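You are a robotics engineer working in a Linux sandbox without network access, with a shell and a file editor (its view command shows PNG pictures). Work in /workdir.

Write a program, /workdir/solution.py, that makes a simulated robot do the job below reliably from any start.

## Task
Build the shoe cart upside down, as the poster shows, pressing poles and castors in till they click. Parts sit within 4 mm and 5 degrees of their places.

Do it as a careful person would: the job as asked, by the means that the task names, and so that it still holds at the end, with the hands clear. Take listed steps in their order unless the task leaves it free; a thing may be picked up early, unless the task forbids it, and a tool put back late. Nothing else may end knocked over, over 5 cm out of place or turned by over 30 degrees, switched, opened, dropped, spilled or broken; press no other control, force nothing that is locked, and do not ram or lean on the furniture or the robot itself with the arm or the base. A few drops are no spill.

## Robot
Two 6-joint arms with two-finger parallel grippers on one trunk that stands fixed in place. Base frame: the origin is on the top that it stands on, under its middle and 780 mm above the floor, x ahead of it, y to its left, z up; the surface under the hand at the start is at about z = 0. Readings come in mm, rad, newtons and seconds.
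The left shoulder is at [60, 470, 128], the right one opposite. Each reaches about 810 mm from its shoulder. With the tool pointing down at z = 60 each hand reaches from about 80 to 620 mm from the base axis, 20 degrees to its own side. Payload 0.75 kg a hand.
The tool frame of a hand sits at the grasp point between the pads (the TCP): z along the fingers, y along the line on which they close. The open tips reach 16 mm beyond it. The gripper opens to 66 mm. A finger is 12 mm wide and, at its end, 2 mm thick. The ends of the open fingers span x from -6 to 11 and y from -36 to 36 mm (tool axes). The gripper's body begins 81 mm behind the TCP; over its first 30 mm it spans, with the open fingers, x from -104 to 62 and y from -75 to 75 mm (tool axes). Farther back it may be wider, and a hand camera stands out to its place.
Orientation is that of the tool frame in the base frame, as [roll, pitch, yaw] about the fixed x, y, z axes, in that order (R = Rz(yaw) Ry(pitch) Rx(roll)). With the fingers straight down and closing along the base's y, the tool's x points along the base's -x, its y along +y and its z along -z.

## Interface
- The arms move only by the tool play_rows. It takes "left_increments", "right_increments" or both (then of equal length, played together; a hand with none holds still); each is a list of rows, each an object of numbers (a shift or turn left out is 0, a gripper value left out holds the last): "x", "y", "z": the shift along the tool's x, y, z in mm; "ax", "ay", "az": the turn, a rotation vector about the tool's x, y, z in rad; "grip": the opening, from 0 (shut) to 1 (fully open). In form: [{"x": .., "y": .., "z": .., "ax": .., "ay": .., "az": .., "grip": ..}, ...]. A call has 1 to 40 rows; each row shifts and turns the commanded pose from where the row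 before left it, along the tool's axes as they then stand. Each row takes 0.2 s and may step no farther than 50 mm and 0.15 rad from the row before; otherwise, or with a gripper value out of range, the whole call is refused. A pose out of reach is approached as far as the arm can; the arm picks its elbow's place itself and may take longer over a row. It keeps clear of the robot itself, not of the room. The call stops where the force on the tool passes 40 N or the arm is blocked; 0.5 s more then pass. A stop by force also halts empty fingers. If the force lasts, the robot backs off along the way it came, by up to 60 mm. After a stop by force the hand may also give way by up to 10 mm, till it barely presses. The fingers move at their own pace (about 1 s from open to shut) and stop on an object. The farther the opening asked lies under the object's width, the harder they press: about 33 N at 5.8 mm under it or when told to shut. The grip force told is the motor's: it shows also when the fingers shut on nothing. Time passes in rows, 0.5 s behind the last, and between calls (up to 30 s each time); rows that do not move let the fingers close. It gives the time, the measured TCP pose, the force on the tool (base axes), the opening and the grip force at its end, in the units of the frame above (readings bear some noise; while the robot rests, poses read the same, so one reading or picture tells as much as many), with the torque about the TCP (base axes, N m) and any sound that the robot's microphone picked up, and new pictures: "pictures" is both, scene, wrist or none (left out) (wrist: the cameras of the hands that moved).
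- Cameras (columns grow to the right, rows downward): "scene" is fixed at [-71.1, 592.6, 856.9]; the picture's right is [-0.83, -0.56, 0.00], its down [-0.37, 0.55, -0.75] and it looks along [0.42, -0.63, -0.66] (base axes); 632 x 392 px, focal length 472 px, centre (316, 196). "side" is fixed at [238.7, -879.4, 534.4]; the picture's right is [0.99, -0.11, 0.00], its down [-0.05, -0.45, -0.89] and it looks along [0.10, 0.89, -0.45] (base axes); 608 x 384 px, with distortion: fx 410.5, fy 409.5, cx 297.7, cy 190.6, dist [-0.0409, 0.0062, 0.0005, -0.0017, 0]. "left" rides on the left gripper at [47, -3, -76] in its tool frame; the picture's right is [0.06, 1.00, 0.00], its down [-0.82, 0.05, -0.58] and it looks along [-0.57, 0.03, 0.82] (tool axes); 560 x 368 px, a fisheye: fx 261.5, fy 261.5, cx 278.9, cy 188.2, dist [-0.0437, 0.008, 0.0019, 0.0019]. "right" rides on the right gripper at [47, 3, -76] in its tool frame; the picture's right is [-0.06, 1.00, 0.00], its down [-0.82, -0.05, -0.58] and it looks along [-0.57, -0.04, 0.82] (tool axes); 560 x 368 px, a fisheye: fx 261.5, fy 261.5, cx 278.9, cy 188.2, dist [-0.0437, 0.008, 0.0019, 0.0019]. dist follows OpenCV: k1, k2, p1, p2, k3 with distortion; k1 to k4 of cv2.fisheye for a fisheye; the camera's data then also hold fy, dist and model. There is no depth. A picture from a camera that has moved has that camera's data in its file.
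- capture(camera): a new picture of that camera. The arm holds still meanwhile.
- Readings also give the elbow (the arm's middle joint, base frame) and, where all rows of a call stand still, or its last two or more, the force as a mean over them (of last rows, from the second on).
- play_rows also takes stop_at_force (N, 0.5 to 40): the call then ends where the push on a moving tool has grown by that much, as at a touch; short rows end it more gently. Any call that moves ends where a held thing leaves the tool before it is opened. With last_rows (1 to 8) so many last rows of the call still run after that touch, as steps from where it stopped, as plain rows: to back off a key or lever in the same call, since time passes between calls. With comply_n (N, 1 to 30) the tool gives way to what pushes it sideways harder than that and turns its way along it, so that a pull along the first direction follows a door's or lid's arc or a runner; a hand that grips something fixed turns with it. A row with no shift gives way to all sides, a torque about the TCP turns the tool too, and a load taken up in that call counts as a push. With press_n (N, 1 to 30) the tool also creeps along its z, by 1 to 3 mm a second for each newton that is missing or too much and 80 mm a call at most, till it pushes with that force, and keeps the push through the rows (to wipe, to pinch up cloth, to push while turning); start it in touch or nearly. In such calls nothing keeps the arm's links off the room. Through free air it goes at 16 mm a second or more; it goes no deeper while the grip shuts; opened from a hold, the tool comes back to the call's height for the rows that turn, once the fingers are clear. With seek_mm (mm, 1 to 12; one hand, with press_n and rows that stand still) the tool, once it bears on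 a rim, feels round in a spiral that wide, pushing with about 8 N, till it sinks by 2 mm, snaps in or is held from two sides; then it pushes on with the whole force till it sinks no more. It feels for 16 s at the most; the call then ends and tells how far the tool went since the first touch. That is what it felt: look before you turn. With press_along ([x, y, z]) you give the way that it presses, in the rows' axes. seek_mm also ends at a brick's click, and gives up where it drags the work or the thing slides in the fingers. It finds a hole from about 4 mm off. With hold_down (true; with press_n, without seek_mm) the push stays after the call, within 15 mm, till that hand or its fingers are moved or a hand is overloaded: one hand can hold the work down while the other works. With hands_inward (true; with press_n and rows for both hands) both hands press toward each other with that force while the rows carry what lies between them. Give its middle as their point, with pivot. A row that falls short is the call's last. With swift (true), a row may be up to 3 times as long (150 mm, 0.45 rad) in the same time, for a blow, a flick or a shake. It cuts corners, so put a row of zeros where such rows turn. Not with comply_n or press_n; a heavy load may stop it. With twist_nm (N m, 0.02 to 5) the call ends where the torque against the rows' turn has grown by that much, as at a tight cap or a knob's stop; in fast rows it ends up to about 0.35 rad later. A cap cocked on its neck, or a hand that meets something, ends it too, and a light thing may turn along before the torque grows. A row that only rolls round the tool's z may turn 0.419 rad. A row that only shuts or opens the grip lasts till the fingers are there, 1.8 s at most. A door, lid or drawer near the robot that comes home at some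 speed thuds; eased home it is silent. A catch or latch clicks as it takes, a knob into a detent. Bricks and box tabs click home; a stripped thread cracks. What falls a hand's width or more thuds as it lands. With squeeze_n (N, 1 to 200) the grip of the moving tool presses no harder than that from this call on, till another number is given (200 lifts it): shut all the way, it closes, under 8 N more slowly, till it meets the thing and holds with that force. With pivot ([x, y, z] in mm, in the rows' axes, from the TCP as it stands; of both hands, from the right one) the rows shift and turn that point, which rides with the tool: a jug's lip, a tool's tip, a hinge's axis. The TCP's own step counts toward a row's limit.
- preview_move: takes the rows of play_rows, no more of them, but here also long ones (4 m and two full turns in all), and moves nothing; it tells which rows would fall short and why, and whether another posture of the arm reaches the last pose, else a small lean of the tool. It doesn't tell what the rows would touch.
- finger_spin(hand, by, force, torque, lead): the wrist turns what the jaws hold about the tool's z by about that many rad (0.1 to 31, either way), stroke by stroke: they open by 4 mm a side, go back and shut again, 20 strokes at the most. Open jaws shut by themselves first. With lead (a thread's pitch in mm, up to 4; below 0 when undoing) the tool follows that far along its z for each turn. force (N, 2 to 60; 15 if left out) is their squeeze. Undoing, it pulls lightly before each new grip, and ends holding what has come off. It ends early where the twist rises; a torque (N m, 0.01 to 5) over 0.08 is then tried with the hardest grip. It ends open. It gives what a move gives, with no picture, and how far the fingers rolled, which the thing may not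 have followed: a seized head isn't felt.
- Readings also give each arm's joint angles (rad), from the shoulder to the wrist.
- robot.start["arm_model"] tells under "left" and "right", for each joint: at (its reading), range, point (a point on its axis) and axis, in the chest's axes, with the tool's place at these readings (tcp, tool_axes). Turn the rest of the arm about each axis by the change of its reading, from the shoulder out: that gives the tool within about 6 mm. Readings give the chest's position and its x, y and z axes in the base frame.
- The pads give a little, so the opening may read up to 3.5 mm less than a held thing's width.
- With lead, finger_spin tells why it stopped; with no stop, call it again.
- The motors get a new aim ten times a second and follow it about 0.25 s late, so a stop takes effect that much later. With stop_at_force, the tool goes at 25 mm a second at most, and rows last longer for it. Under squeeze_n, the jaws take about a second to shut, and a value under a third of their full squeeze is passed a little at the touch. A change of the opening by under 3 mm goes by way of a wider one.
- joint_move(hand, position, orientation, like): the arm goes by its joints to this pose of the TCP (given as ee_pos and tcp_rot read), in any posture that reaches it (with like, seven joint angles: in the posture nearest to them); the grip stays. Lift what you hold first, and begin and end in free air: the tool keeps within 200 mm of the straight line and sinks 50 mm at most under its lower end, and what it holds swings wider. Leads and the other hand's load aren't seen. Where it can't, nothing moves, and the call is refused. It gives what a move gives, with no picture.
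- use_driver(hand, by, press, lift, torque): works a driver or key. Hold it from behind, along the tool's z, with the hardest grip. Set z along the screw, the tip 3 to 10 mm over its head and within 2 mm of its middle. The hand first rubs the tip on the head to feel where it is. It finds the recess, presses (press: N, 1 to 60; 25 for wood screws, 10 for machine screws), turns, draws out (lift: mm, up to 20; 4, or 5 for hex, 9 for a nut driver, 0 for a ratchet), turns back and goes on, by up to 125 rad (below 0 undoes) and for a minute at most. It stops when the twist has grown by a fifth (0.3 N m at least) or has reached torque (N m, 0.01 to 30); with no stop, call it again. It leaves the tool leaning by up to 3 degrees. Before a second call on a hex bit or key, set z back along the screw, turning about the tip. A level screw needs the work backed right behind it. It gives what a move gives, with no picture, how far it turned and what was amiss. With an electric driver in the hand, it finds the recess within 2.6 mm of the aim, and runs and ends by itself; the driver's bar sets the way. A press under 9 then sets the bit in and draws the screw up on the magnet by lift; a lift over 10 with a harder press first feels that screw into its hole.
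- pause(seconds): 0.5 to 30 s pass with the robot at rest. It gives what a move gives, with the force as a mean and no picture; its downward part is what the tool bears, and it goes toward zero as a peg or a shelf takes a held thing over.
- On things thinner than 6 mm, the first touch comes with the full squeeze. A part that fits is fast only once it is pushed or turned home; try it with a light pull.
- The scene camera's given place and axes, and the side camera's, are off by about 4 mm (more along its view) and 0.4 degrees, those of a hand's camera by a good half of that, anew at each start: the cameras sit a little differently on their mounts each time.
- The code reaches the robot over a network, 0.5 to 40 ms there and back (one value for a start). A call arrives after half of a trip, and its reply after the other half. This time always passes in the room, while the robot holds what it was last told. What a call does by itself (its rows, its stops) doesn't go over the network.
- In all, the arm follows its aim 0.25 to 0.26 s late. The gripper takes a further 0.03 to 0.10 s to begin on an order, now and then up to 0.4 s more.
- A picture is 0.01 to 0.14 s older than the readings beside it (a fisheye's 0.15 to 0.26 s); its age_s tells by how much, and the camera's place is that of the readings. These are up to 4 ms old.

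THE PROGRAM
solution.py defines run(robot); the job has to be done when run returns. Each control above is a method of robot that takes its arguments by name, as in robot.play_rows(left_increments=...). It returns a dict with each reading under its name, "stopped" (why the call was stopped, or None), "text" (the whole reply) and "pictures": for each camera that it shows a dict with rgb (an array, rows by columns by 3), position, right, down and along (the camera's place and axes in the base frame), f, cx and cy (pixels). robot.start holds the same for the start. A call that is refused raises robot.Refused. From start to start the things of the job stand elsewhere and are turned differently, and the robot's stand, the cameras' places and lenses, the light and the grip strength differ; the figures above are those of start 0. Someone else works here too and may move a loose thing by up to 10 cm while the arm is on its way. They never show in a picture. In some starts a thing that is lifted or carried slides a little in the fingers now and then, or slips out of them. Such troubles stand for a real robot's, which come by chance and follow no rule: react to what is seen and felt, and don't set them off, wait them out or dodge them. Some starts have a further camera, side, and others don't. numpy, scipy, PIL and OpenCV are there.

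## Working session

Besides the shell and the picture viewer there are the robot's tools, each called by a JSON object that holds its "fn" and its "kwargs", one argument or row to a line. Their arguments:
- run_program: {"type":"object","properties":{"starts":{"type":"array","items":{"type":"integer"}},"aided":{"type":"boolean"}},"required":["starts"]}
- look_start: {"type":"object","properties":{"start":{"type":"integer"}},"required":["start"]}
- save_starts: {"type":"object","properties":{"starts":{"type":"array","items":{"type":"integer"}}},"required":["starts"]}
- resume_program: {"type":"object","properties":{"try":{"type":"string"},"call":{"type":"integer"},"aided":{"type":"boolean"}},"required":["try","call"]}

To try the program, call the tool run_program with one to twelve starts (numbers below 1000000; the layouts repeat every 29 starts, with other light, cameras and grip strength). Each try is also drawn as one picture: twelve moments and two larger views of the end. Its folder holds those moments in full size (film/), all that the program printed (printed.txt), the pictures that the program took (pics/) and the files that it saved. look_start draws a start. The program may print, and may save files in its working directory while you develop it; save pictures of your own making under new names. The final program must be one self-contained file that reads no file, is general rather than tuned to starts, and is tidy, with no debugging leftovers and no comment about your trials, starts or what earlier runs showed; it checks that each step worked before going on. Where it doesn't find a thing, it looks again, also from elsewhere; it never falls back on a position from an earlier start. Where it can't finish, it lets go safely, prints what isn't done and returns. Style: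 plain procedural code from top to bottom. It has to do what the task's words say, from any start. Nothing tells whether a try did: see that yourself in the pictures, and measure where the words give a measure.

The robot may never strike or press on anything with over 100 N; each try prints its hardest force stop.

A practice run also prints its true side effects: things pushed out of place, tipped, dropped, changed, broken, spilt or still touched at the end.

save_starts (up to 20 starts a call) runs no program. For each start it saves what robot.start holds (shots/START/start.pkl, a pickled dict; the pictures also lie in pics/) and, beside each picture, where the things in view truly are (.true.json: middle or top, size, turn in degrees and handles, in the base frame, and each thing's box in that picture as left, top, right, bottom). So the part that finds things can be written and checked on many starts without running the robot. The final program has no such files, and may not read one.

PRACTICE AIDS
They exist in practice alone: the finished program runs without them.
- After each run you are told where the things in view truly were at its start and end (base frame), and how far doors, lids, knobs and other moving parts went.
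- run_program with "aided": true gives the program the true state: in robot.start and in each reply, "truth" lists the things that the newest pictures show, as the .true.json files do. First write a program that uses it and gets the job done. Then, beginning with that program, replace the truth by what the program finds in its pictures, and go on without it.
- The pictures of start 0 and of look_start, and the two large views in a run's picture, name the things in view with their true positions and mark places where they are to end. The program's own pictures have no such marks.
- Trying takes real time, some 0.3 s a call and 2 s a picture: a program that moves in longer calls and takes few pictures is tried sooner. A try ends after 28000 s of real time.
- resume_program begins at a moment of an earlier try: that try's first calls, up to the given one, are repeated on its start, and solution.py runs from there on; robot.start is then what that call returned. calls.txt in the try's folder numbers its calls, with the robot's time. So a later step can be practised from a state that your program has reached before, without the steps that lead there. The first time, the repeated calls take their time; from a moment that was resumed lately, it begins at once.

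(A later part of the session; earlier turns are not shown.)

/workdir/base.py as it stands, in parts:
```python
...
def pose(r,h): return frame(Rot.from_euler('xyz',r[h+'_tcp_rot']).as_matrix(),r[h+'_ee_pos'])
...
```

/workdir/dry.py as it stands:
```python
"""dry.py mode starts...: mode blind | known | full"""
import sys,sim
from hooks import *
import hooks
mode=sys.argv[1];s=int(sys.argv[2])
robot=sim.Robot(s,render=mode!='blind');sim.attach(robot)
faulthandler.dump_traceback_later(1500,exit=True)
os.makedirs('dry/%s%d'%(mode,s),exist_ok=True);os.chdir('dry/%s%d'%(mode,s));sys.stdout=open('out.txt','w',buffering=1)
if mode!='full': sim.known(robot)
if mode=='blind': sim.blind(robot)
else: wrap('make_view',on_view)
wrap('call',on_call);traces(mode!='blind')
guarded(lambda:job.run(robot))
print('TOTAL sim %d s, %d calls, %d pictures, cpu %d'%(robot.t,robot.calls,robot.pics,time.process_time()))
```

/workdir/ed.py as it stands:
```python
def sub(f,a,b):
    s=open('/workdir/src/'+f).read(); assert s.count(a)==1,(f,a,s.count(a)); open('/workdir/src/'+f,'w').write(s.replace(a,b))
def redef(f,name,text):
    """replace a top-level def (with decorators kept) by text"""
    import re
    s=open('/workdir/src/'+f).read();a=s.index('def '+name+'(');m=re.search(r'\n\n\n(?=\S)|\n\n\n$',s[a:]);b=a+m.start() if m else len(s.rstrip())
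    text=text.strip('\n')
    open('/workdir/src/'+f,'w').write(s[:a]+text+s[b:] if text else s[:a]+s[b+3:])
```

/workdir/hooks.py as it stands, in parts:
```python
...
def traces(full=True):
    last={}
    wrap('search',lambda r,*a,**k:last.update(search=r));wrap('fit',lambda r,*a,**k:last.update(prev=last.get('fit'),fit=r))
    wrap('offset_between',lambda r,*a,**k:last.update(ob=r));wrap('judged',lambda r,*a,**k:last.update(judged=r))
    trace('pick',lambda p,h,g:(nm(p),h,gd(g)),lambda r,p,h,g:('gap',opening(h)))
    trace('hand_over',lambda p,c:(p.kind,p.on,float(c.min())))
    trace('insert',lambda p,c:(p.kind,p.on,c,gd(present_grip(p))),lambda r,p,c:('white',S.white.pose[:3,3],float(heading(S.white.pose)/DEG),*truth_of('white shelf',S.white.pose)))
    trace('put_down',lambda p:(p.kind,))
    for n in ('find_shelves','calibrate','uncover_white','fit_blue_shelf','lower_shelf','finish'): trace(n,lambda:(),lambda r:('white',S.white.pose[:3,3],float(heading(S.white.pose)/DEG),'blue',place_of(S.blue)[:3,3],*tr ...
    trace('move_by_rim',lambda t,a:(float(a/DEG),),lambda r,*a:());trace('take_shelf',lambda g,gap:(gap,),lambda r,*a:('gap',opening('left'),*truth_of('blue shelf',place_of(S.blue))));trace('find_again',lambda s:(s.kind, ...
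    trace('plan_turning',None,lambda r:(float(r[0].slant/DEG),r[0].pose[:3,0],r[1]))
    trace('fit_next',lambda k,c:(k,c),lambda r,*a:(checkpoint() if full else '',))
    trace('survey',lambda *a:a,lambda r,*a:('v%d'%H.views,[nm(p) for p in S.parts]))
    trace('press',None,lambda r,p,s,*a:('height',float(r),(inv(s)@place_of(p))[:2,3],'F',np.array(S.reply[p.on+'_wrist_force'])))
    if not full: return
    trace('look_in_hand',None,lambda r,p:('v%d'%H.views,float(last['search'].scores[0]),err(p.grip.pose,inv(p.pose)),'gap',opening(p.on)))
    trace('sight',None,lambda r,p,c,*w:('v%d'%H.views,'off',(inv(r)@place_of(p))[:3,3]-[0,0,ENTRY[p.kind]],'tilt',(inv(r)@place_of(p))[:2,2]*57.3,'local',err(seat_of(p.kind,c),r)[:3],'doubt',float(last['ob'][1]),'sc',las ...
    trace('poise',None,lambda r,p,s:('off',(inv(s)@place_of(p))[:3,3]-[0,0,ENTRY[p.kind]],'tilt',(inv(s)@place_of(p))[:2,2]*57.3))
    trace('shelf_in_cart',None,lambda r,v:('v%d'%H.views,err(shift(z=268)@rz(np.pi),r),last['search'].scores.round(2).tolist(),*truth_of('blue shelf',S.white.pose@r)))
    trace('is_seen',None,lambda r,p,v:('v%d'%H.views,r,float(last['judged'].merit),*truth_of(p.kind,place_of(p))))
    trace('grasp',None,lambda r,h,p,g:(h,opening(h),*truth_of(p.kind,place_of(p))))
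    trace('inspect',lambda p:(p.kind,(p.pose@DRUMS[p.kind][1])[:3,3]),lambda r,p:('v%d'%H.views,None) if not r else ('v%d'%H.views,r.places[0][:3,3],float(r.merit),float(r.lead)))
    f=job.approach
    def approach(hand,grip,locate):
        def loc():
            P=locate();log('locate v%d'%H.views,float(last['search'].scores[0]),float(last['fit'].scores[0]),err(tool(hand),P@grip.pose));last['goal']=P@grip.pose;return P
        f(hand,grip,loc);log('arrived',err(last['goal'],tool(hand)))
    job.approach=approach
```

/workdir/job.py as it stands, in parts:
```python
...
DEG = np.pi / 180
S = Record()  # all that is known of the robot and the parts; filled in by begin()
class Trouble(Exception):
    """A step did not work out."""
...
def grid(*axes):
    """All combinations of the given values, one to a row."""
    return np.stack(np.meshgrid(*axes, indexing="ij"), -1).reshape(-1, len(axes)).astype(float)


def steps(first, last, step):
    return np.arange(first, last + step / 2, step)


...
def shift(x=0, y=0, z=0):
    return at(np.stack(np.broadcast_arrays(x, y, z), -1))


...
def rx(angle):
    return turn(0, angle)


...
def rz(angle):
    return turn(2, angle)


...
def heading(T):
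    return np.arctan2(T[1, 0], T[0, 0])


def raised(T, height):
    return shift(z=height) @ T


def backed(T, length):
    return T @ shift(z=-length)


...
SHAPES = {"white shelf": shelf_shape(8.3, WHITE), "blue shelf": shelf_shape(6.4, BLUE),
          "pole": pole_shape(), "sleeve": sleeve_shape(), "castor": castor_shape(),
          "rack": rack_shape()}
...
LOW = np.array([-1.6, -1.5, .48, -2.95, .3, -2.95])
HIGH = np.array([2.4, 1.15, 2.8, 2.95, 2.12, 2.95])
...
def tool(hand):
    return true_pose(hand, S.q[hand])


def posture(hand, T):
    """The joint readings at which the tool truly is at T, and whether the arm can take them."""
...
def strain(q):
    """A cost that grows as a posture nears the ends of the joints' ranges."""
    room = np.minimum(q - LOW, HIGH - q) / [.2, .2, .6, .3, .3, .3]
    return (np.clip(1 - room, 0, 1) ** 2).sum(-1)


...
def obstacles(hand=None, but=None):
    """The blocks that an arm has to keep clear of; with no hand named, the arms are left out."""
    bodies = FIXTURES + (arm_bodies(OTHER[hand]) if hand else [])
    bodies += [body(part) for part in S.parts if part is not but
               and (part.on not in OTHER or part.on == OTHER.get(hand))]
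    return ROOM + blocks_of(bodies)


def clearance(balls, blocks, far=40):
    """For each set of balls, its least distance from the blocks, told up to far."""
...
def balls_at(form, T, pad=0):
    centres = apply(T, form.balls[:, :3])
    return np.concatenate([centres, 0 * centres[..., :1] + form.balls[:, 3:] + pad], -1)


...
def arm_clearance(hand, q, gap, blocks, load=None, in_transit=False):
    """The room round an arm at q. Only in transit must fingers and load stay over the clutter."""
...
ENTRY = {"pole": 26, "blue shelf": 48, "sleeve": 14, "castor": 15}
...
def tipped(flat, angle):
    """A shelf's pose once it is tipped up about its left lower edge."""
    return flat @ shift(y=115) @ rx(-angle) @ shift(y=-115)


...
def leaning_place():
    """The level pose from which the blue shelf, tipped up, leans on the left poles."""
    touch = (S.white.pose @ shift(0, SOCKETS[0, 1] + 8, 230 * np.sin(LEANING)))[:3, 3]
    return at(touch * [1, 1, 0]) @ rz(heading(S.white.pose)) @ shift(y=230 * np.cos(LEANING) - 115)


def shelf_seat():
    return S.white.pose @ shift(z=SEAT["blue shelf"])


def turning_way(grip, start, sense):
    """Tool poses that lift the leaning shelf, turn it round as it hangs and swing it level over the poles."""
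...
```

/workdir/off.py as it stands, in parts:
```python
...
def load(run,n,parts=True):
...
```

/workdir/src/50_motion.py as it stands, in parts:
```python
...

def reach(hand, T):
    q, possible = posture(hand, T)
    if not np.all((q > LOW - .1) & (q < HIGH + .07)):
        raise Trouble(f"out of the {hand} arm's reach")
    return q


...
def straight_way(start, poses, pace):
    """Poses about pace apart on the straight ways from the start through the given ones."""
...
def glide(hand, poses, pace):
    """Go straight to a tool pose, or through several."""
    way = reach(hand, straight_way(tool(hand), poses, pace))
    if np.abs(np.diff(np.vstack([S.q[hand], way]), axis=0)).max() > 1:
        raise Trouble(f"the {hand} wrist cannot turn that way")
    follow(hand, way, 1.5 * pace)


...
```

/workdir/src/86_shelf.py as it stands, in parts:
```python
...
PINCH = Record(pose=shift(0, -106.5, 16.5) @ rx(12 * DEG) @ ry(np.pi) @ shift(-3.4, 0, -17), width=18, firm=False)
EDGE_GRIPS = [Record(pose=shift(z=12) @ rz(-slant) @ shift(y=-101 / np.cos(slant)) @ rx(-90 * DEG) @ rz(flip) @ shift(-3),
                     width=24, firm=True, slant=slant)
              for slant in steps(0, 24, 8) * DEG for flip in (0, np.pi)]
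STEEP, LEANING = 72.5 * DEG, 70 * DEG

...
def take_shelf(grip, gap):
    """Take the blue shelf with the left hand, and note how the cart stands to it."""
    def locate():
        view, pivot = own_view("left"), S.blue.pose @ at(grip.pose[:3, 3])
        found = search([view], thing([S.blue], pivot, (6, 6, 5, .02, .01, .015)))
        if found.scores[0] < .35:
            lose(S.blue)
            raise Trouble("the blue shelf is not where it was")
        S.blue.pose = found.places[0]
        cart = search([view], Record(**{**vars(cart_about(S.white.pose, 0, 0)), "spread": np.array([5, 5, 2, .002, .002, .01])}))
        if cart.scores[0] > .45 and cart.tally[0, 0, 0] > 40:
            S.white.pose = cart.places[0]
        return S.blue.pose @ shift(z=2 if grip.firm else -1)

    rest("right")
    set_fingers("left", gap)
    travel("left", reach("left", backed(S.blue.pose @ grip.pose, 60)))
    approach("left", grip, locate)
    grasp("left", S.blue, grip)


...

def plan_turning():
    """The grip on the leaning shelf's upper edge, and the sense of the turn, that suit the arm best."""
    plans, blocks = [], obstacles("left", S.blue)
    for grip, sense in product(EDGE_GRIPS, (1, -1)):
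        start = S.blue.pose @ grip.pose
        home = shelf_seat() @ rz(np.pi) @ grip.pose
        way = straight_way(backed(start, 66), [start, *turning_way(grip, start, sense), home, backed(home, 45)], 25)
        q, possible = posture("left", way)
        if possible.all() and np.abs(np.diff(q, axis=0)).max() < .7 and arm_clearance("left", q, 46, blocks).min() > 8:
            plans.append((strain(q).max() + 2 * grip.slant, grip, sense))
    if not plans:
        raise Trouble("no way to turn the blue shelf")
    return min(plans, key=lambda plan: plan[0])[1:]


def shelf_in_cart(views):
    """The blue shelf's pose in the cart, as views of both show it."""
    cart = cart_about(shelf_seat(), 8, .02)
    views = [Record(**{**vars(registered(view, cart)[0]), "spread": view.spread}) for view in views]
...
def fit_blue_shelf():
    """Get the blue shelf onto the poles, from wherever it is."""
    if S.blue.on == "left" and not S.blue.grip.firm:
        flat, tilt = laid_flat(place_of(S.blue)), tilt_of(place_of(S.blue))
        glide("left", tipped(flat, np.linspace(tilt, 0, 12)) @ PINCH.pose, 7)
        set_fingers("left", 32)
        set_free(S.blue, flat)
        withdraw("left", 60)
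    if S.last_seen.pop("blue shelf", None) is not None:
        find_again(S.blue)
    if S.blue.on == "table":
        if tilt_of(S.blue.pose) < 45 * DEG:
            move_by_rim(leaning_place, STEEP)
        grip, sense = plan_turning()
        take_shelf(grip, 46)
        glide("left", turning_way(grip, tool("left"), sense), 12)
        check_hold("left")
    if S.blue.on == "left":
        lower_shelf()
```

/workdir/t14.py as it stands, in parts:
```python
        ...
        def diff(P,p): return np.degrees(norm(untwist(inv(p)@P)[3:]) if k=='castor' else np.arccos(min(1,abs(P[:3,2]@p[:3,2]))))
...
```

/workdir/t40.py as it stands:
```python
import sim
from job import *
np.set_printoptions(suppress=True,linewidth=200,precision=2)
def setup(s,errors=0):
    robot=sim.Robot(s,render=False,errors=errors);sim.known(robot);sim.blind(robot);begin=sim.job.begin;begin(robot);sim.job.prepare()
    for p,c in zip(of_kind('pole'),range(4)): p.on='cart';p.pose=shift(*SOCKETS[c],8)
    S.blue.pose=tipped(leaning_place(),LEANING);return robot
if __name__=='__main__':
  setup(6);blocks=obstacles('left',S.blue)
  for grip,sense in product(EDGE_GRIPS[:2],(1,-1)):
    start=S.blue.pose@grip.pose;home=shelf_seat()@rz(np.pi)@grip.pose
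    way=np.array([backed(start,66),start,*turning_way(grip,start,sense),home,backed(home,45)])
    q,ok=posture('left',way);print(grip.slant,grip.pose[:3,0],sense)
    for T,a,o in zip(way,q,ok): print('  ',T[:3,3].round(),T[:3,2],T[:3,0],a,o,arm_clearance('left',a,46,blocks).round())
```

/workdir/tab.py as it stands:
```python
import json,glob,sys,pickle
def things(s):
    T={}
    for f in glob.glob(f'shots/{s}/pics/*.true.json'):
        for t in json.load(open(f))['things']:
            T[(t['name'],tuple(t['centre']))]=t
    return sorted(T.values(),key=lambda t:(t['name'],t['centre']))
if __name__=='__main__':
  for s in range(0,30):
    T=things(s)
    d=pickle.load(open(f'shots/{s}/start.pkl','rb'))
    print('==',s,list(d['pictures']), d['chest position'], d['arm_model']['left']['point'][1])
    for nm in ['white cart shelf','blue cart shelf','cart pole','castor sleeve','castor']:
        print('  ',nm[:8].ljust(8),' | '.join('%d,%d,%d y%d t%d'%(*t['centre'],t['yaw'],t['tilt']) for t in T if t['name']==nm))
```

```bash
cd /workdir; sed -i 's/product(EDGE_GRIPS\[:2\],(1,-1))/[(EDGE_GRIPS[4],1),(EDGE_GRIPS[6],1),(EDGE_GRIPS[7],-1)]/' t40.py; python t40.py
```

```text
0.2792526803190927 [ 0.96 -0.28  0.  ] 1
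   [335. 109. 266.] [ 0.28  0.33 -0.9 ] [ 0.96 -0.09  0.26] [ 1.09  0.48  0.83 -0.44  1.98 -2.25] True 13.0
   [353. 131. 206.] [ 0.28  0.33 -0.9 ] [ 0.96 -0.09  0.26] [ 1.04  0.39  1.17 -0.42  1.73 -2.19] True -26.0
   [353. 156. 236.] [ 0.28  0.33 -0.9 ] [ 0.96 -0.09  0.26] [ 1.01  0.31  1.19 -0.43  1.77 -2.24] True -13.0
   [340. 300. 350.] [-0.  0. -1.] [ 1. -0.  0.] [ 0.55 -0.02  1.18 -0.    1.98 -2.6 ] True 40.0
   [340. 380. 350.] [-0.  0. -1.] [0.5  0.87 0.  ] [ 0.31 -0.14  1.31 -0.    1.97 -1.78] True 40.0
   [340. 380. 350.] [-0. -0. -1.] [-0.5   0.87  0.  ] [ 0.31 -0.14  1.31  0.    1.97 -0.74] True 40.0
   [340. 380. 350.] [ 0. -0. -1.] [-1.  0.  0.] [ 0.31 -0.14  1.31  0.    1.97  0.31] True 40.0
   [340. 380. 355.] [ 0.   -0.71 -0.71] [-1.  0. -0.] [-0.18 -0.23  1.59  0.81  1.85  0.02] True 40.0
   [340. 380. 368.] [ 0. -1.  0.] [-1.  0. -0.] [-0.37 -0.17  1.96  1.48  1.93 -0.24] True 40.0
   [417. 105. 368.] [-0.28 -0.96  0.  ] [-0.96  0.28  0.  ] [ 0.4   0.31  1.36  1.58  1.45 -0.09] True 40.0
   [417. 105. 280.] [-0.28 -0.96  0.  ] [-0.96  0.28  0.  ] [ 0.4   0.38  1.55  1.61  1.46 -0.36] True 40.0
   [429. 148. 280.] [-0.28 -0.96  0.  ] [-0.96  0.28  0.  ] [ 0.3   0.37  1.57  1.57  1.55 -0.36] True 40.0
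0.4188790204786391 [ 0.91 -0.41  0.  ] 1
   [310. 110. 263.] [ 0.41  0.31 -0.86] [ 0.91 -0.14  0.38] [ 1.19  0.35  1.08 -0.54  1.84 -2.14] True 7.0
   [337. 131. 206.] [ 0.41  0.31 -0.86] [ 0.91 -0.14  0.38] [ 1.12  0.31  1.33 -0.53  1.62 -2.1 ] True -29.0
   [337. 156. 236.] [ 0.41  0.31 -0.86] [ 0.91 -0.14  0.38] [ 1.09  0.22  1.35 -0.53  1.66 -2.15] True -12.0
   [340. 300. 350.] [ 0.  0. -1.] [ 1. -0. -0.] [ 0.55 -0.02  1.18 -0.    1.98 -2.6 ] True 40.0
   [340. 380. 350.] [-0.  0. -1.] [ 0.5   0.87 -0.  ] [ 0.31 -0.14  1.31 -0.    1.97 -1.78] True 40.0
   [340. 380. 350.] [-0. -0. -1.] [-0.5   0.87 -0.  ] [ 0.31 -0.14  1.31  0.    1.97 -0.74] True 40.0
   [340. 380. 350.] [-0. -0. -1.] [-1.  0. -0.] [ 0.31 -0.14  1.31  0.    1.97  0.31] True 40.0
   [340. 380. 355.] [-0.   -0.71 -0.71] [-1.  0. -0.] [-0.18 -0.23  1.59  0.81  1.85  0.02] True 40.0
   [340. 380. 368.] [-0. -1.  0.] [-1. -0. -0.] [-0.37 -0.17  1.96  1.48  1.93 -0.24] True 40.0
   [433. 105. 368.] [-0.41 -0.91  0.  ] [-0.91  0.41  0.  ] [ 0.38  0.47  1.1   1.57  1.61 -0.  ] True 40.0
   [433. 105. 280.] [-0.41 -0.91  0.  ] [-0.91  0.41  0.  ] [ 0.38  0.52  1.32  1.56  1.6  -0.27] True 36.0
   [451. 146. 280.] [-0.41 -0.91  0.  ] [-0.91  0.41  0.  ] [ 0.29  0.53  1.3   1.53  1.69 -0.26] True 34.0
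0.4188790204786391 [-0.91  0.41 -0.  ] -1
   [316. 109. 265.] [ 0.41  0.31 -0.86] [-0.91  0.14 -0.38] [ 1.18  0.36  1.05 -0.54  1.84  0.98] True -1.0
   [343. 130. 208.] [ 0.41  0.31 -0.86] [-0.91  0.14 -0.38] [ 1.11  0.32  1.3  -0.53  1.63  1.03] True 14.0
   [343. 155. 238.] [ 0.41  0.31 -0.86] [-0.91  0.14 -0.38] [ 1.08  0.23  1.32 -0.53  1.67  0.98] True 25.0
   [340. 300. 350.] [ 0.  0. -1.] [-1. -0.  0.] [ 0.55 -0.02  1.18 -0.    1.98  0.55] True 40.0
   [340. 380. 350.] [ 0.  0. -1.] [-0.5   0.87  0.  ] [ 0.31 -0.14  1.31 -0.    1.97 -0.74] True 40.0
   [340. 380. 350.] [ 0. -0. -1.] [0.5  0.87 0.  ] [ 0.31 -0.14  1.31  0.    1.97 -1.78] True 40.0
   [340. 380. 350.] [-0. -0. -1.] [1. 0. 0.] [ 0.31 -0.14  1.31  0.    1.97 -2.83] True 40.0
   [340. 380. 355.] [-0.   -0.71 -0.71] [1. 0. 0.] [-0.18 -0.23  1.59  0.81  1.85 -3.12] False 40.0
   [340. 380. 368.] [-0. -1.  0.] [ 1.  0. -0.] [-0.37 -0.17  1.96  1.48  1.93  2.9 ] True 40.0
   [427. 107. 368.] [-0.41 -0.91  0.  ] [ 0.91 -0.41 -0.  ] [0.38 0.45 1.14 1.57 1.61 3.13] False 40.0
   [427. 107. 280.] [-0.41 -0.91  0.  ] [ 0.91 -0.41 -0.  ] [0.38 0.49 1.36 1.56 1.6  2.86] True 40.0
   [446. 148. 280.] [-0.41 -0.91  0.  ] [ 0.91 -0.41 -0.  ] [0.29 0.51 1.34 1.53 1.69 2.87] True 33.0
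```

```bash
cd /workdir; cat > t41.py <<'EOF'
from t40 import *
import job
print(pickle.load(open('shots/0/start.pkl','rb'))['arm_model']['left']['range'] if (pickle:=__import__('pickle')) else 0)
job.LEANING=76*DEG
G=[Record(pose=shift(z=12) @ rz(-slant) @ shift(y=-101 / np.cos(slant)) @ rx(-90 * DEG) @ rz(flip) @ shift(-3),width=24, firm=True, slant=slant,flip=flip) for slant in steps(0, 20, 4) * DEG for flip in (0, np.pi)]
for s in (6,10,5,17,4):
  setup(s);S.blue.pose=tipped(leaning_place(),job.LEANING);blocks=obstacles('left',S.blue);print(s,S.white.pose[:2,3])
  for grip in G:
    sense=1 if grip.flip==0 else 1
    start=S.blue.pose@grip.pose;home=shelf_seat()@rz(np.pi)@grip.pose
    way=np.array([backed(start,44),start,*turning_way(grip,start,sense),home,backed(home,45)])
    q,ok=posture('left',way);print('  ',round(grip.slant/DEG),round(grip.flip),ok.astype(int),arm_clearance('left',q,46,blocks).round()[[0,1,2,-3,-2,-1]],q[0],q[-2])
EOF
python t41.py
```

```text
[[-3.05433, 3.05433], [-1.81514, 1.22173], [0.0, 0.0], [0.03491, 3.10669], [-3.05433, 3.05433], [-1.8326, 2.19911], [-3.05433, 3.05433]]
6 [385.   5.]
   0 0 [0 1 1 1 1 1 1 1 1 1 1 1] [40. 31. 40. 40. 40. 40.] [ 0.89  0.77  0.29 -0.2   2.26 -2.36] [ 0.46  0.14  1.91  1.79  1.16 -0.52]
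   0 3 [0 1 1 1 1 1 1 0 1 1 1 1] [40. 31. 40. 40. 40. 40.] [ 0.88  0.82  0.2  -0.21  2.3   0.76] [0.47 0.12 1.93 1.8  1.15 2.61]
   4 0 [1 1 1 1 1 1 1 1 1 1 1 1] [36. 15. 31. 40. 40. 40.] [ 0.93  0.59  0.62 -0.23  2.07 -2.32] [ 0.44  0.19  1.83  1.74  1.23 -0.48]
   4 3 [1 1 1 1 1 1 1 0 1 1 1 1] [40. 40. 40. 40. 40. 40.] [ 0.92  0.62  0.57 -0.23  2.09  0.81] [0.45 0.18 1.85 1.74 1.23 2.65]
   8 0 [1 1 1 1 1 1 1 1 1 1 1 1] [19. -0. 17. 40. 40. 40.] [ 0.97  0.5   0.79 -0.27  1.96 -2.28] [ 0.42  0.25  1.75  1.69  1.31 -0.44]
   8 3 [1 1 1 1 1 1 1 0 1 0 1 1] [40. 40. 40. 40. 40. 40.] [ 0.96  0.52  0.75 -0.28  1.97  0.85] [0.43 0.23 1.77 1.69 1.31 2.69]
   12 0 [1 1 1 1 1 1 1 1 1 1 1 1] [  5. -16.   4.  40.  40.  40.] [ 1.01  0.42  0.93 -0.32  1.87 -2.24] [ 0.41  0.31  1.65  1.64  1.38 -0.4 ]
   12 3 [1 1 1 1 1 1 1 0 1 0 1 1] [40. 40. 40. 40. 40. 40.] [ 1.    0.44  0.89 -0.32  1.88  0.89] [0.41 0.29 1.68 1.65 1.38 2.73]
   16 0 [1 1 1 1 1 1 1 1 1 1 1 1] [ -5. -31.  -3.  40.  40.  40.] [ 1.05  0.36  1.04 -0.37  1.8  -2.2 ] [ 0.4   0.38  1.55  1.61  1.46 -0.36]
   16 3 [1 1 1 1 1 1 1 0 1 0 1 1] [31. 40. 40. 40. 40. 40.] [ 1.04  0.37  1.01 -0.37  1.81  0.93] [0.4  0.36 1.58 1.61 1.46 2.77]
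   20 0 [1 1 1 1 1 1 1 1 1 1 1 1] [ -9. -27.  -3.  40.  40.  38.] [ 1.1   0.3   1.14 -0.42  1.73 -2.15] [ 0.39  0.44  1.44  1.58  1.53 -0.32]
   20 3 [1 1 1 1 1 1 1 0 1 0 1 1] [14. 28. 38. 40. 40. 39.] [ 1.09  0.32  1.12 -0.43  1.74  0.98] [0.39 0.42 1.48 1.58 1.53 2.81]
10 [335.   5.]
   0 0 [1 1 1 1 1 1 1 1 1 1 1 1] [40. 31. 40. 40. 40. 40.] [ 0.97  0.5   0.78 -0.15  2.06 -2.23] [ 0.53  0.01  2.08  1.85  1.11 -0.58]
   0 3 [1 1 1 1 1 1 1 0 1 1 1 1] [40. 31. 40. 40. 40. 40.] [ 0.96  0.52  0.75 -0.16  2.07  0.9 ] [ 0.54 -0.01  2.1   1.86  1.1   2.55]
   4 0 [1 1 1 1 1 1 1 1 1 1 1 1] [36. 15. 31. 40. 40. 40.] [ 1.02  0.43  0.9  -0.2   1.98 -2.2 ] [ 0.5   0.06  2.01  1.79  1.19 -0.54]
   4 3 [1 1 1 1 1 1 1 0 1 1 1 1] [40. 40. 40. 40. 40. 40.] [ 1.    0.44  0.87 -0.21  1.99  0.93] [0.51 0.04 2.03 1.79 1.18 2.59]
   8 0 [1 1 1 1 1 1 1 1 1 1 1 1] [19. -0. 17. 40. 40. 40.] [ 1.06  0.37  1.   -0.25  1.91 -2.17] [ 0.48  0.12  1.93  1.73  1.27 -0.51]
   8 3 [1 1 1 1 1 1 1 0 1 1 1 1] [40. 40. 40. 40. 40. 40.] [ 1.05  0.38  0.98 -0.26  1.91  0.96] [0.49 0.1  1.96 1.73 1.26 2.63]
   12 0 [1 1 1 1 1 1 1 1 1 1 1 1] [  5. -16.   4.  40.  40.  40.] [ 1.11  0.31  1.1  -0.31  1.84 -2.13] [ 0.46  0.18  1.85  1.68  1.34 -0.47]
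   12 3 [1 1 1 1 1 1 1 0 1 0 1 1] [40. 40. 40. 40. 40. 40.] [ 1.09  0.33  1.07 -0.31  1.85  1.  ] [0.46 0.16 1.88 1.68 1.34 2.66]
   16 0 [1 1 1 1 1 1 1 1 1 1 1 1] [ -5. -31.  -3.  40.  40.  40.] [ 1.15  0.27  1.18 -0.36  1.79 -2.08] [ 0.45  0.24  1.77  1.64  1.42 -0.44]
   16 3 [1 1 1 1 1 1 1 0 1 0 1 1] [31. 40. 40. 40. 40. 40.] [ 1.14  0.28  1.16 -0.36  1.79  1.04] [0.45 0.22 1.79 1.64 1.42 2.7 ]
   20 0 [1 1 1 1 1 1 1 1 1 1 1 1] [ -9. -27.  -3.  40.  40.  40.] [ 1.2   0.22  1.26 -0.42  1.74 -2.04] [ 0.43  0.3   1.67  1.6   1.49 -0.4 ]
   20 3 [1 1 1 1 1 1 1 0 1 0 1 1] [14. 28. 38. 40. 40. 40.] [ 1.19  0.23  1.24 -0.42  1.75  1.09] [0.44 0.28 1.7  1.6  1.49 2.73]
5 [385.  55.]
   0 0 [1 1 1 1 1 1 1 1 1 1 1 1] [40. 31. 40. 40. 40. 40.] [ 0.83  0.45  0.85 -0.18  2.01 -2.38] [ 0.34  0.08  1.99  1.73  1.27 -0.52]
   0 3 [1 1 1 1 1 1 0 0 1 1 1 1] [40. 31. 40. 40. 40. 40.] [ 0.82  0.48  0.82 -0.18  2.02  0.75] [0.34 0.06 2.01 1.74 1.27 2.62]
   4 0 [1 1 1 1 1 1 1 1 1 1 1 1] [36. 15. 31. 40. 40. 40.] [ 0.86  0.38  0.98 -0.22  1.92 -2.35] [ 0.32  0.14  1.91  1.68  1.35 -0.49]
   4 3 [1 1 1 1 1 1 0 0 1 1 1 1] [40. 40. 40. 40. 40. 40.] [ 0.86  0.39  0.95 -0.23  1.93  0.78] [0.32 0.12 1.93 1.69 1.34 2.65]
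   8 0 [1 1 1 1 1 1 1 1 1 1 1 1] [19. -0. 17. 40. 40. 40.] [ 0.91  0.31  1.09 -0.27  1.84 -2.31] [ 0.31  0.2   1.82  1.64  1.42 -0.46]
   8 3 [1 1 1 1 1 1 0 0 1 0 1 1] [40. 40. 40. 40. 40. 40.] [ 0.9   0.32  1.07 -0.27  1.84  0.82] [0.31 0.18 1.85 1.64 1.42 2.68]
   12 0 [1 1 1 1 1 1 1 1 1 1 1 1] [  5. -16.   4.  40.  40.  40.] [ 0.95  0.25  1.2  -0.32  1.76 -2.27] [ 0.3   0.26  1.73  1.6   1.49 -0.42]
   12 3 [1 1 1 1 1 1 0 0 1 0 1 1] [40. 40. 40. 40. 40. 40.] [ 0.94  0.26  1.17 -0.32  1.77  0.86] [0.3  0.24 1.76 1.6  1.49 2.71]
   16 0 [1 1 1 1 1 1 1 1 1 1 1 1] [ -5. -31.  -3.  40.  40.  25.] [ 0.99  0.19  1.29 -0.37  1.7  -2.22] [ 0.29  0.32  1.64  1.57  1.56 -0.39]
   16 3 [1 1 1 1 1 1 0 0 1 0 1 1] [31. 40. 40. 40. 40. 30.] [ 0.98  0.2   1.26 -0.37  1.71  0.9 ] [0.29 0.3  1.66 1.57 1.56 2.74]
   20 0 [1 1 1 1 1 1 1 1 1 1 1 1] [ -9. -27.  -3.  40.  40.   4.] [ 1.04  0.14  1.38 -0.42  1.65 -2.17] [ 0.29  0.39  1.53  1.55  1.63 -0.35]
   20 3 [1 1 1 1 1 1 0 0 1 0 1 1] [14. 28. 38. 40. 40.  8.] [ 1.03  0.15  1.35 -0.42  1.65  0.96] [0.29 0.37 1.56 1.54 1.63 2.78]
17 [335.  55.]
   0 0 [1 1 1 1 1 1 1 1 1 1 1 1] [40. 31. 40. 40. 40. 40.] [ 0.91  0.31  1.09 -0.16  1.94 -2.28] [ 0.39 -0.06  2.16  1.77  1.23 -0.56]
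   0 3 [1 1 1 1 1 1 0 0 1 1 1 1] [40. 31. 40. 40. 40. 40.] [ 0.9   0.32  1.06 -0.16  1.94  0.85] [ 0.4  -0.08  2.18  1.78  1.23  2.57]
   4 0 [1 1 1 1 1 1 1 1 1 1 1 1] [36. 15. 31. 40. 40. 40.] [ 0.95  0.25  1.18 -0.21  1.87 -2.24] [ 0.37 -0.    2.09  1.72  1.31 -0.54]
   4 3 [1 1 1 1 1 1 0 0 1 1 1 1] [40. 40. 40. 40. 40. 40.] [ 0.94  0.26  1.15 -0.21  1.88  0.89] [ 0.37 -0.02  2.11  1.72  1.31  2.6 ]
   8 0 [1 1 1 1 1 1 1 1 1 1 1 1] [19. -0. 17. 40. 40. 40.] [ 1.    0.19  1.26 -0.26  1.81 -2.2 ] [ 0.35  0.06  2.01  1.67  1.38 -0.51]
   8 3 [1 1 1 1 1 1 0 0 1 1 1 1] [40. 40. 40. 40. 40. 40.] [ 0.99  0.21  1.24 -0.26  1.82  0.92] [0.35 0.04 2.04 1.67 1.38 2.63]
   12 0 [1 1 1 1 1 1 1 1 1 1 1 1] [  5. -16.   4.  40.  40.  40.] [ 1.05  0.15  1.34 -0.31  1.76 -2.16] [ 0.34  0.12  1.93  1.63  1.45 -0.48]
   12 3 [1 1 1 1 1 1 0 0 1 1 1 1] [40. 40. 40. 40. 40. 40.] [ 1.04  0.16  1.32 -0.31  1.76  0.97] [0.34 0.1  1.96 1.63 1.45 2.65]
   16 0 [1 1 1 1 1 1 1 1 1 1 1 1] [ -5. -31.  -3.  40.  40.  40.] [ 1.1   0.1   1.41 -0.36  1.71 -2.11] [ 0.33  0.18  1.85  1.59  1.52 -0.46]
   16 3 [1 1 1 1 1 1 0 0 1 0 1 1] [31. 40. 40. 40. 40. 40.] [ 1.09  0.11  1.39 -0.36  1.71  1.02] [0.33 0.16 1.87 1.59 1.52 2.68]
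   20 0 [1 1 1 1 1 1 1 1 1 1 1 1] [ -9. -27.  -3.  40.  40.  40.] [ 1.16  0.06  1.48 -0.42  1.67 -2.06] [ 0.32  0.24  1.76  1.56  1.59 -0.43]
   20 3 [1 1 1 1 1 1 0 0 1 0 1 1] [14. 28. 38. 40. 40. 40.] [ 1.14  0.07  1.46 -0.42  1.67  1.07] [0.32 0.23 1.78 1.56 1.59 2.7 ]
4 [382. 113.]
   0 0 [1 1 1 0 1 1 1 1 0 1 1 1] [40. 31. 40. 40. 40. 36.] [ 0.74  0.27  1.14 -0.19  1.88 -2.49] [ 0.17  0.06  2.01  1.63  1.45 -0.5 ]
   0 3 [1 1 1 1 1 1 0 1 0 1 1 1] [40. 31. 40. 40. 40. 40.] [ 0.73  0.29  1.11 -0.2   1.89  0.65] [0.17 0.04 2.04 1.63 1.45 2.63]
   4 0 [1 1 1 0 1 1 1 1 0 1 1 1] [36. 15. 30. 40. 40. 22.] [ 0.77  0.2   1.25 -0.23  1.8  -2.45] [ 0.16  0.12  1.93  1.59  1.52 -0.48]
   4 3 [1 1 1 1 1 1 0 1 0 1 1 1] [40. 40. 40. 40. 40. 40.] [ 0.76  0.22  1.22 -0.23  1.81  0.68] [0.16 0.1  1.96 1.59 1.52 2.65]
   8 0 [1 1 1 0 1 1 1 1 0 1 1 1] [19. -0. 16. 40. 40. 16.] [ 0.81  0.13  1.34 -0.27  1.73 -2.42] [ 0.16  0.18  1.85  1.56  1.58 -0.46]
   8 3 [1 1 1 1 1 1 0 1 0 0 1 1] [40. 40. 40. 40. 40. 40.] [ 0.8   0.15  1.32 -0.28  1.74  0.71] [0.16 0.16 1.87 1.56 1.58 2.68]
   12 0 [1 1 1 0 1 1 1 1 0 1 1 1] [  5. -16.   4.  40.  40.  19.] [ 0.86  0.07  1.43 -0.32  1.67 -2.37] [ 0.16  0.24  1.76  1.53  1.65 -0.43]
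   12 3 [1 1 1 1 1 1 0 1 0 0 1 1] [40. 40. 40. 40. 40. 40.] [ 0.85  0.09  1.41 -0.32  1.67  0.76] [0.16 0.23 1.78 1.53 1.65 2.7 ]
   16 0 [1 1 1 0 1 1 1 1 0 1 1 1] [ -5. -31.  -4.  40.  29.  15.] [ 0.9   0.01  1.52 -0.37  1.61 -2.32] [ 0.16  0.31  1.66  1.51  1.71 -0.4 ]
   16 3 [1 1 1 1 1 1 0 1 0 0 1 1] [31. 40. 40. 40. 34. 20.] [ 0.89  0.03  1.49 -0.37  1.61  0.81] [0.16 0.29 1.69 1.51 1.71 2.73]
   20 0 [1 1 1 0 1 1 1 1 0 1 1 1] [ -9. -27.  -3.  40.   9.  -9.] [ 0.95 -0.04  1.6  -0.42  1.55 -2.27] [ 0.17  0.37  1.56  1.49  1.77 -0.37]
   20 3 [1 1 1 1 1 1 0 1 0 0 1 1] [14. 28. 37. 40. 14. -4.] [ 0.94 -0.03  1.58 -0.42  1.56  0.86] [0.16 0.35 1.59 1.49 1.77 2.76]
```

```bash
cd /workdir; python - <<'EOF'
from ed import *
f='86_shelf.py'
sub(f,'''EDGE_GRIPS = [Record(pose=shift(z=12) @ rz(-slant) @ shift(y=-101 / np.cos(slant)) @ rx(-90 * DEG) @ rz(flip) @ shift(-3),
                     width=24, firm=True, slant=slant)
              for slant in steps(0, 24, 8) * DEG for flip in (0, np.pi)]
STEEP, LEANING = 72.5 * DEG, 70 * DEG''','''EDGE_GRIPS = [Record(pose=shift(z=12) @ rz(-slant) @ shift(y=-101) @ rx(-90 * DEG) @ shift(-3),
                     width=24, firm=True) for slant in (0, 2.5 * DEG, 5 * DEG)]
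STEEP, LEANING = 78 * DEG, 75.5 * DEG''')
sub(f,'backed(S.blue.pose @ grip.pose, 60)))','backed(S.blue.pose @ grip.pose, 44 if grip.firm else 60)))')
redef(f,'turning_way','''
def turning_way(start, station):
    """Tool poses that lift the leaning shelf, turn it round as it hangs at the station, and swing
    it level over the poles."""
    hanging = rx(np.pi)
    turns = shift(y=np.array([-60, 0, 0, 0])) @ rz(np.array([15, 70, 125, 180]) * DEG)
    swings = shift(z=np.array([10, 30, 35])) @ rx(np.array([-30, -60, -90]) * DEG) @ rz(np.pi)
    return np.array([shift(0, 25, 30) @ start, *station @ turns @ hanging, *station @ swings @ hanging])
''')
redef(f,'plan_turning','''
def plan_turning():
    """The grip on the leaning shelf's upper edge, and the station for the turn, that suit the arm best."""
    plans, blocks = [], obstacles("left", S.blue)
    for grip, (x, y, z) in product(EDGE_GRIPS, grid((290, 340), (310, 345, 380), (320, 350))):
        start, home = S.blue.pose @ grip.pose, shelf_seat() @ rz(np.pi) @ grip.pose
        station = shift(x, S.white.pose[1, 3] + y, z) @ rz(heading(S.white.pose))
        way = [*turning_way(start, station), raised(home, ENTRY["blue shelf"] + 40)]
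        turn = straight_way(way[1], way[2:], 25)
        q = posture("left", straight_way(backed(start, 44), [start, *way, home, backed(home, 40)], 25))[0]
        if within_limits(q) and np.abs(np.diff(q, axis=0)).max() < .7:
            room = min(arm_clearance("left", q, 46, blocks).min() + 15,
                       clearance(balls_at(SHAPES["blue shelf"], turn @ inv(grip.pose)), blocks).min())
            plans += [(strain(q).max() + strain(q).mean() + 40 / room, grip, way[1:])] if room > 18 else []
    if not plans:
        raise Trouble("no way to turn the blue shelf")
    return min(plans, key=lambda plan: plan[0])[1:]
''')
sub(f,'''        grip, sense = plan_turning()
        take_shelf(grip, 46)
        glide("left", turning_way(grip, tool("left"), sense), 12)
''','''        grip, way = plan_turning()
        take_shelf(grip, 46)
        glide("left", [shift(0, 25, 30) @ tool("left"), *way], 12)
''')
sub('50_motion.py','''def reach(hand, T):
    q, possible = posture(hand, T)
    if not np.all((q > LOW - .1) & (q < HIGH + .07)):
''','''def within_limits(q):
    """Whether the joints can go there at a pinch."""
    return np.all((q > LOW - .09) & (q < HIGH + .07))


def reach(hand, T):
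    q = posture(hand, T)[0]
    if not within_limits(q):
''')
EOF
sed -i "s/trace('plan_turning',None,lambda r:.*/trace('plan_turning',None,lambda r:(r[0].pose[:3,3],r[1][1][:3,3]))/" hooks.py
(timeout 500 python dry.py blind 6 & timeout 500 python dry.py blind 4; wait); sed -n '/fit_blue/,$p' dry/blind6/out.txt | cut -c1-200 | head -120;  cat dry/blind4/out.txt | cut -c1-200 | head -20
```

```text
[150 7s] > fit_blue_shelf
[150 7s]  > move_by_rim 78.0
[150 7s]   > take_shelf 29
   GRASP blue shelf off [-0.5  1.5 -0.3]
[161 8s]   < take_shelf gap 17
   shelf let go [386. 150. 109.] 78
[167 8s]  < move_by_rim
[167 9s]  < plan_turning [  -7.4 -100.8   12. ] [340. 385. 350.]
[167 9s]  > take_shelf 46
   GRASP blue shelf off [-0.1 -0.   0.5]
[176 9s]  < take_shelf gap 23
[179 9s]  > lower_shelf
   ENTER blue shelf miss [1.2 1.1 0.5 0.3] z [49.7 50.3 45.7 46.3]
[208 9s]   < press height 0.79 [0.1 0.3] F [0 0 0]
   SEATED blue shelf
[214 9s]  < lower_shelf white [385.   5.   0.] 0.0 blue [385.   5. 268.]
[214 9s] < fit_blue_shelf white [385.   5.   0.] 0.0 blue [385.   5. 268.]
[214 9s] > fit_next sleeve [0, 1, 2, 3]
[214 13s]  > pick sleeve@[ 434. -223.   25.] right w22 [-4.  0. 33.] z[ 0.5  0.  -0.9]
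   GRASP sleeve off [0.4 1.7 1.6]
[230 13s]  < pick gap 21
[230 13s]  > hand_over sleeve right 4.49
   GRASP sleeve off [-1.7  0.9  0.1]
[247 14s]  > insert sleeve left 0 w22 [-0. -7.  3.] z[0.  0.8 0.6]
   ENTER sleeve miss [1.6] z [12.5]
[267 14s]   < press height -0.78 [-0.1 -0. ] F [0 0 0]
   SEATED sleeve
[271 14s]  < insert white [385.   5.   0.] -0.0
[271 14s] < fit_next 
[271 14s] > fit_next sleeve [1, 2, 3]
[271 15s]  > pick sleeve@[ 181. -150.   11.] right w22 [-8.  0. 17.] z[1. 0. 0.]
   GRASP sleeve off [0.3 0.5 0.7]
[285 16s]  < pick gap 21
[285 16s]  > insert sleeve right 1 w22 [-8. -0. 17.] z[1. 0. 0.]
   ENTER sleeve miss [0.7] z [13.6]
[304 18s]   < press height 0.59 [ 0.3 -0.5] F [0 0 0]
   SEATED sleeve
[308 18s]  < insert white [385.   5.   0.] 0.0
[308 18s] < fit_next 
[308 18s] > fit_next sleeve [2, 3]
[308 19s]  > pick sleeve@[ 504. -212.   25.] right w22 [-6.  0. 22.] z[ 0.8  0.  -0.6]
   GRASP sleeve off [-0.3  0.3  1.4]
[321 19s]  < pick gap 21
[321 19s]  > insert sleeve right 2 w22 [-6. -0. 22.] z[ 0.8  0.  -0.6]
   ENTER sleeve miss [1.5] z [13.4]
[343 20s]   < press height 0.42 [ 0.2 -0.2] F [0 0 0]
   SEATED sleeve
[347 20s]  < insert white [385.   5.   0.] 0.0
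[347 20s] < fit_next 
[347 20s] > fit_next sleeve [3]
[347 20s]  > pick sleeve@[ 620. -152.   17.] right w22 [-4.  0. 24.] z[ 0.5  0.  -0.9]
   GRASP sleeve off [-0.2  0.5  0.6]
[360 21s]  < pick gap 21
[360 21s]  > insert sleeve right 3 w22 [-4. -0. 24.] z[ 0.5  0.  -0.9]
   ENTER sleeve miss [0.9] z [12.9]
[378 22s]   < press height -0.85 [ 0.1 -0.4] F [0 0 0]
   SEATED sleeve
[382 22s]  < insert white [385.   5.   0.] 0.0
[382 22s] < fit_next 
[382 22s] > fit_next castor [0, 1, 2, 3]
[382 32s]  > pick castor@[ 269. -173.   67.] right w43 [16. -1. 50.] z[-0.7  0.2 -0.7]
   GRASP castor off [0.5 0.  0.9]
[395 33s]  < pick gap 42
[395 33s]  > hand_over castor right 2.76
   GRASP castor off [-1.9  1.4 -0.9]
[412 34s]  > insert castor left 0 w35 [ 0. -0. 45.] z[ 0.9 -0.   0.5]
   ENTER castor miss [0.6] z [14.9]
[430 35s]    HEARD ['heard: snap']
[431 35s]   < press height -0.28 [-0.1  0.3] F [0 0 0]
   SEATED castor
[433 35s]  < insert white [385.   5.   0.] -0.0
[433 35s] < fit_next 
[433 35s] > fit_next castor [1, 2, 3]
[433 38s]  > pick castor@[ 349. -182.   45.] right w43 [12. -6. 46.] z[-0.  1. -0.]
   GRASP castor off [0.8 1.7 0.8]
[449 39s]  < pick gap 42
[449 39s]  > insert castor right 1 w43 [12. -6. 46.] z[-0.  1. -0.]
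   ENTER castor miss [1.8] z [13.1]
[467 40s]    HEARD ['heard: snap']
[468 40s]   < press height -2.9 [-0.3  0.2] F [0 0 0]
   SEATED castor
[470 40s]  < insert white [385.   5.   0.] 0.0
[470 40s] < fit_next 
[470 40s] > fit_next castor [2, 3]
[470 43s]  > pick castor@[ 432. -177.   55.] right w35 [ 1.  0. 48.] z[ 0.6  0.  -0.8]
   GRASP castor off [ 0.1 -1.8  0.9]
[483 44s]  < pick gap 34
[483 44s]  > hand_over castor right 6.6
   GRASP castor off [-3.8 -0.3  0.2]
[500 44s]  > hand_over castor left 2.6
   GRASP castor off [ 2.4 -0.1  2.8]
[519 45s]  > insert castor right 2 w35 [ 0.  0. 45.] z[1.  0.  0.2]
   ENTER castor miss [3.7] z [14.8]
[541 46s]    HEARD ['heard: snap']
[542 46s]   < press height -6.19 [ 0.6 -0.4] F [0 0 0]
   SEATED castor
[544 46s]  < insert white [385.   5.   0.] 0.0
[544 46s] < fit_next 
[544 46s] > fit_next castor [3]
[544 48s] ! fit_next no castor can be picked up
trying again: no castor can be picked up
[545 48s] > fit_next castor [3]
[545 49s] ! fit_next no castor can be picked up
trying again: no castor can be picked up
[546 49s] > fit_next castor [3]
[546 51s] ! fit_next no castor can be picked up
trying again: no castor can be picked up
[547 51s] > fit_next castor [3]
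[547 52s] ! fit_next no castor can be picked up
trying again: no castor can be picked up
[548 52s] > fit_next castor [3]
[548 53s] ! fit_next no castor can be picked up
trying again: no castor can be picked up
[549 53s] > fit_next castor [3]
[549 54s] ! fit_next no castor can be picked up
trying again: no castor can be picked up
[550 54s] > fit_next castor [3]
[550 55s] ! fit_next no castor can be picked up
trying again: no castor can be picked up
[551 55s] > fit_next castor [3]
[4 0s] > uncover_white
[4 0s]  > move_by_rim 0.0
[4 0s]   > take_shelf 29
   GRASP blue shelf off [-0.4  3.6 -0.4]
[13 0s]   < take_shelf gap 17
   CLOSE arm left -2.6
   CLOSE arm left -8.5
   CLOSE arm left -11.5
   CLOSE arm left -12.2
   CLOSE arm left -12.8
   CLOSE arm left -14.1
   CLOSE arm left -15.4
   CLOSE arm left -16.8
   CLOSE arm left -18.2
   CLOSE arm left -20.2
   CLOSE arm left -22.3
   CLOSE arm left -24.4
   CLOSE arm left -26.5
   CLOSE arm left -14.9
   CLOSE arm left -15.0
```

```bash
cd /workdir; python - <<'EOF'
import tab
for s in range(29):
    T=tab.things(s)
    b=[t for t in T if t['name']=='blue cart shelf'][0]
    print(s,b['centre'][:2],[(t['name'][:8],t['centre'][:2],[c[1] for c in t['corners']] if 'sponge' in t['name'] and 'corners' in t else '') for t in T if 'cart' not in t['name'] and 'castor' not in t['name'] and t['centre'][1]>-400])
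EOF
```

```text
0 [385.0, 270.0] [('sponge', [290.0, 500.0], [522.0, 537.0, 478.0, 463.0])]
1 [385.0, 270.0] [('sponge', [290.0, 500.0], [522.0, 537.0, 478.0, 463.0])]
2 [385.0, 270.0] [('sponge', [290.0, 500.0], [522.0, 537.0, 478.0, 463.0])]
3 [385.0, 270.0] []
4 [455.0, 290.0] [('sponge', [290.0, 600.0], [622.0, 637.0, 578.0, 563.0])]
5 [385.0, 320.0] []
6 [385.0, 270.0] [('sponge', [290.0, 500.0], [522.0, 537.0, 478.0, 463.0]), ('spray bo', [616.0, 462.0], '')]
7 [385.0, 270.0] [('sponge', [290.0, 500.0], [522.0, 537.0, 478.0, 463.0])]
8 [385.0, 270.0] [('sponge', [290.0, 500.0], [522.0, 537.0, 478.0, 463.0])]
9 [385.0, 270.0] [('sponge', [290.0, 500.0], [522.0, 537.0, 478.0, 463.0]), ('spray bo', [616.0, 462.0], '')]
10 [335.0, 270.0] [('sponge', [240.0, 500.0], [522.0, 537.0, 478.0, 463.0]), ('spray bo', [566.0, 462.0], '')]
11 [385.0, 270.0] [('sponge', [290.0, 500.0], [522.0, 537.0, 478.0, 463.0]), ('spray bo', [616.0, 462.0], '')]
12 [385.0, 270.0] [('sponge', [290.0, 500.0], [522.0, 537.0, 478.0, 463.0])]
13 [335.0, 270.0] [('sponge', [240.0, 500.0], [522.0, 537.0, 478.0, 463.0]), ('spray bo', [566.0, 462.0], '')]
14 [385.0, 270.0] [('sponge', [290.0, 500.0], [522.0, 537.0, 478.0, 463.0])]
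15 [385.0, 270.0] [('sponge', [290.0, 500.0], [522.0, 537.0, 478.0, 463.0])]
16 [385.0, 270.0] [('sponge', [290.0, 500.0], [522.0, 537.0, 478.0, 463.0])]
17 [343.0, 319.0] [('spray bo', [566.0, 513.0], '')]
18 [385.0, 320.0] []
19 [385.0, 270.0] [('sponge', [290.0, 500.0], [522.0, 537.0, 478.0, 463.0])]
20 [385.0, 270.0] [('sponge', [290.0, 500.0], [522.0, 537.0, 478.0, 463.0])]
21 [435.0, 293.0] []
22 [335.0, 270.0] [('spray bo', [566.0, 462.0], '')]
23 [385.0, 270.0] [('sponge', [290.0, 500.0], [522.0, 537.0, 478.0, 463.0])]
24 [385.0, 320.0] []
25 [385.0, 320.0] [('sponge', [290.0, 550.0], [572.0, 587.0, 528.0, 513.0])]
26 [347.0, 319.0] [('spray bo', [566.0, 513.0], '')]
27 [385.0, 270.0] [('sponge', [290.0, 500.0], [522.0, 537.0, 478.0, 463.0])]
28 [385.0, 270.0] [('sponge', [290.0, 500.0], [522.0, 537.0, 478.0, 463.0])]
```

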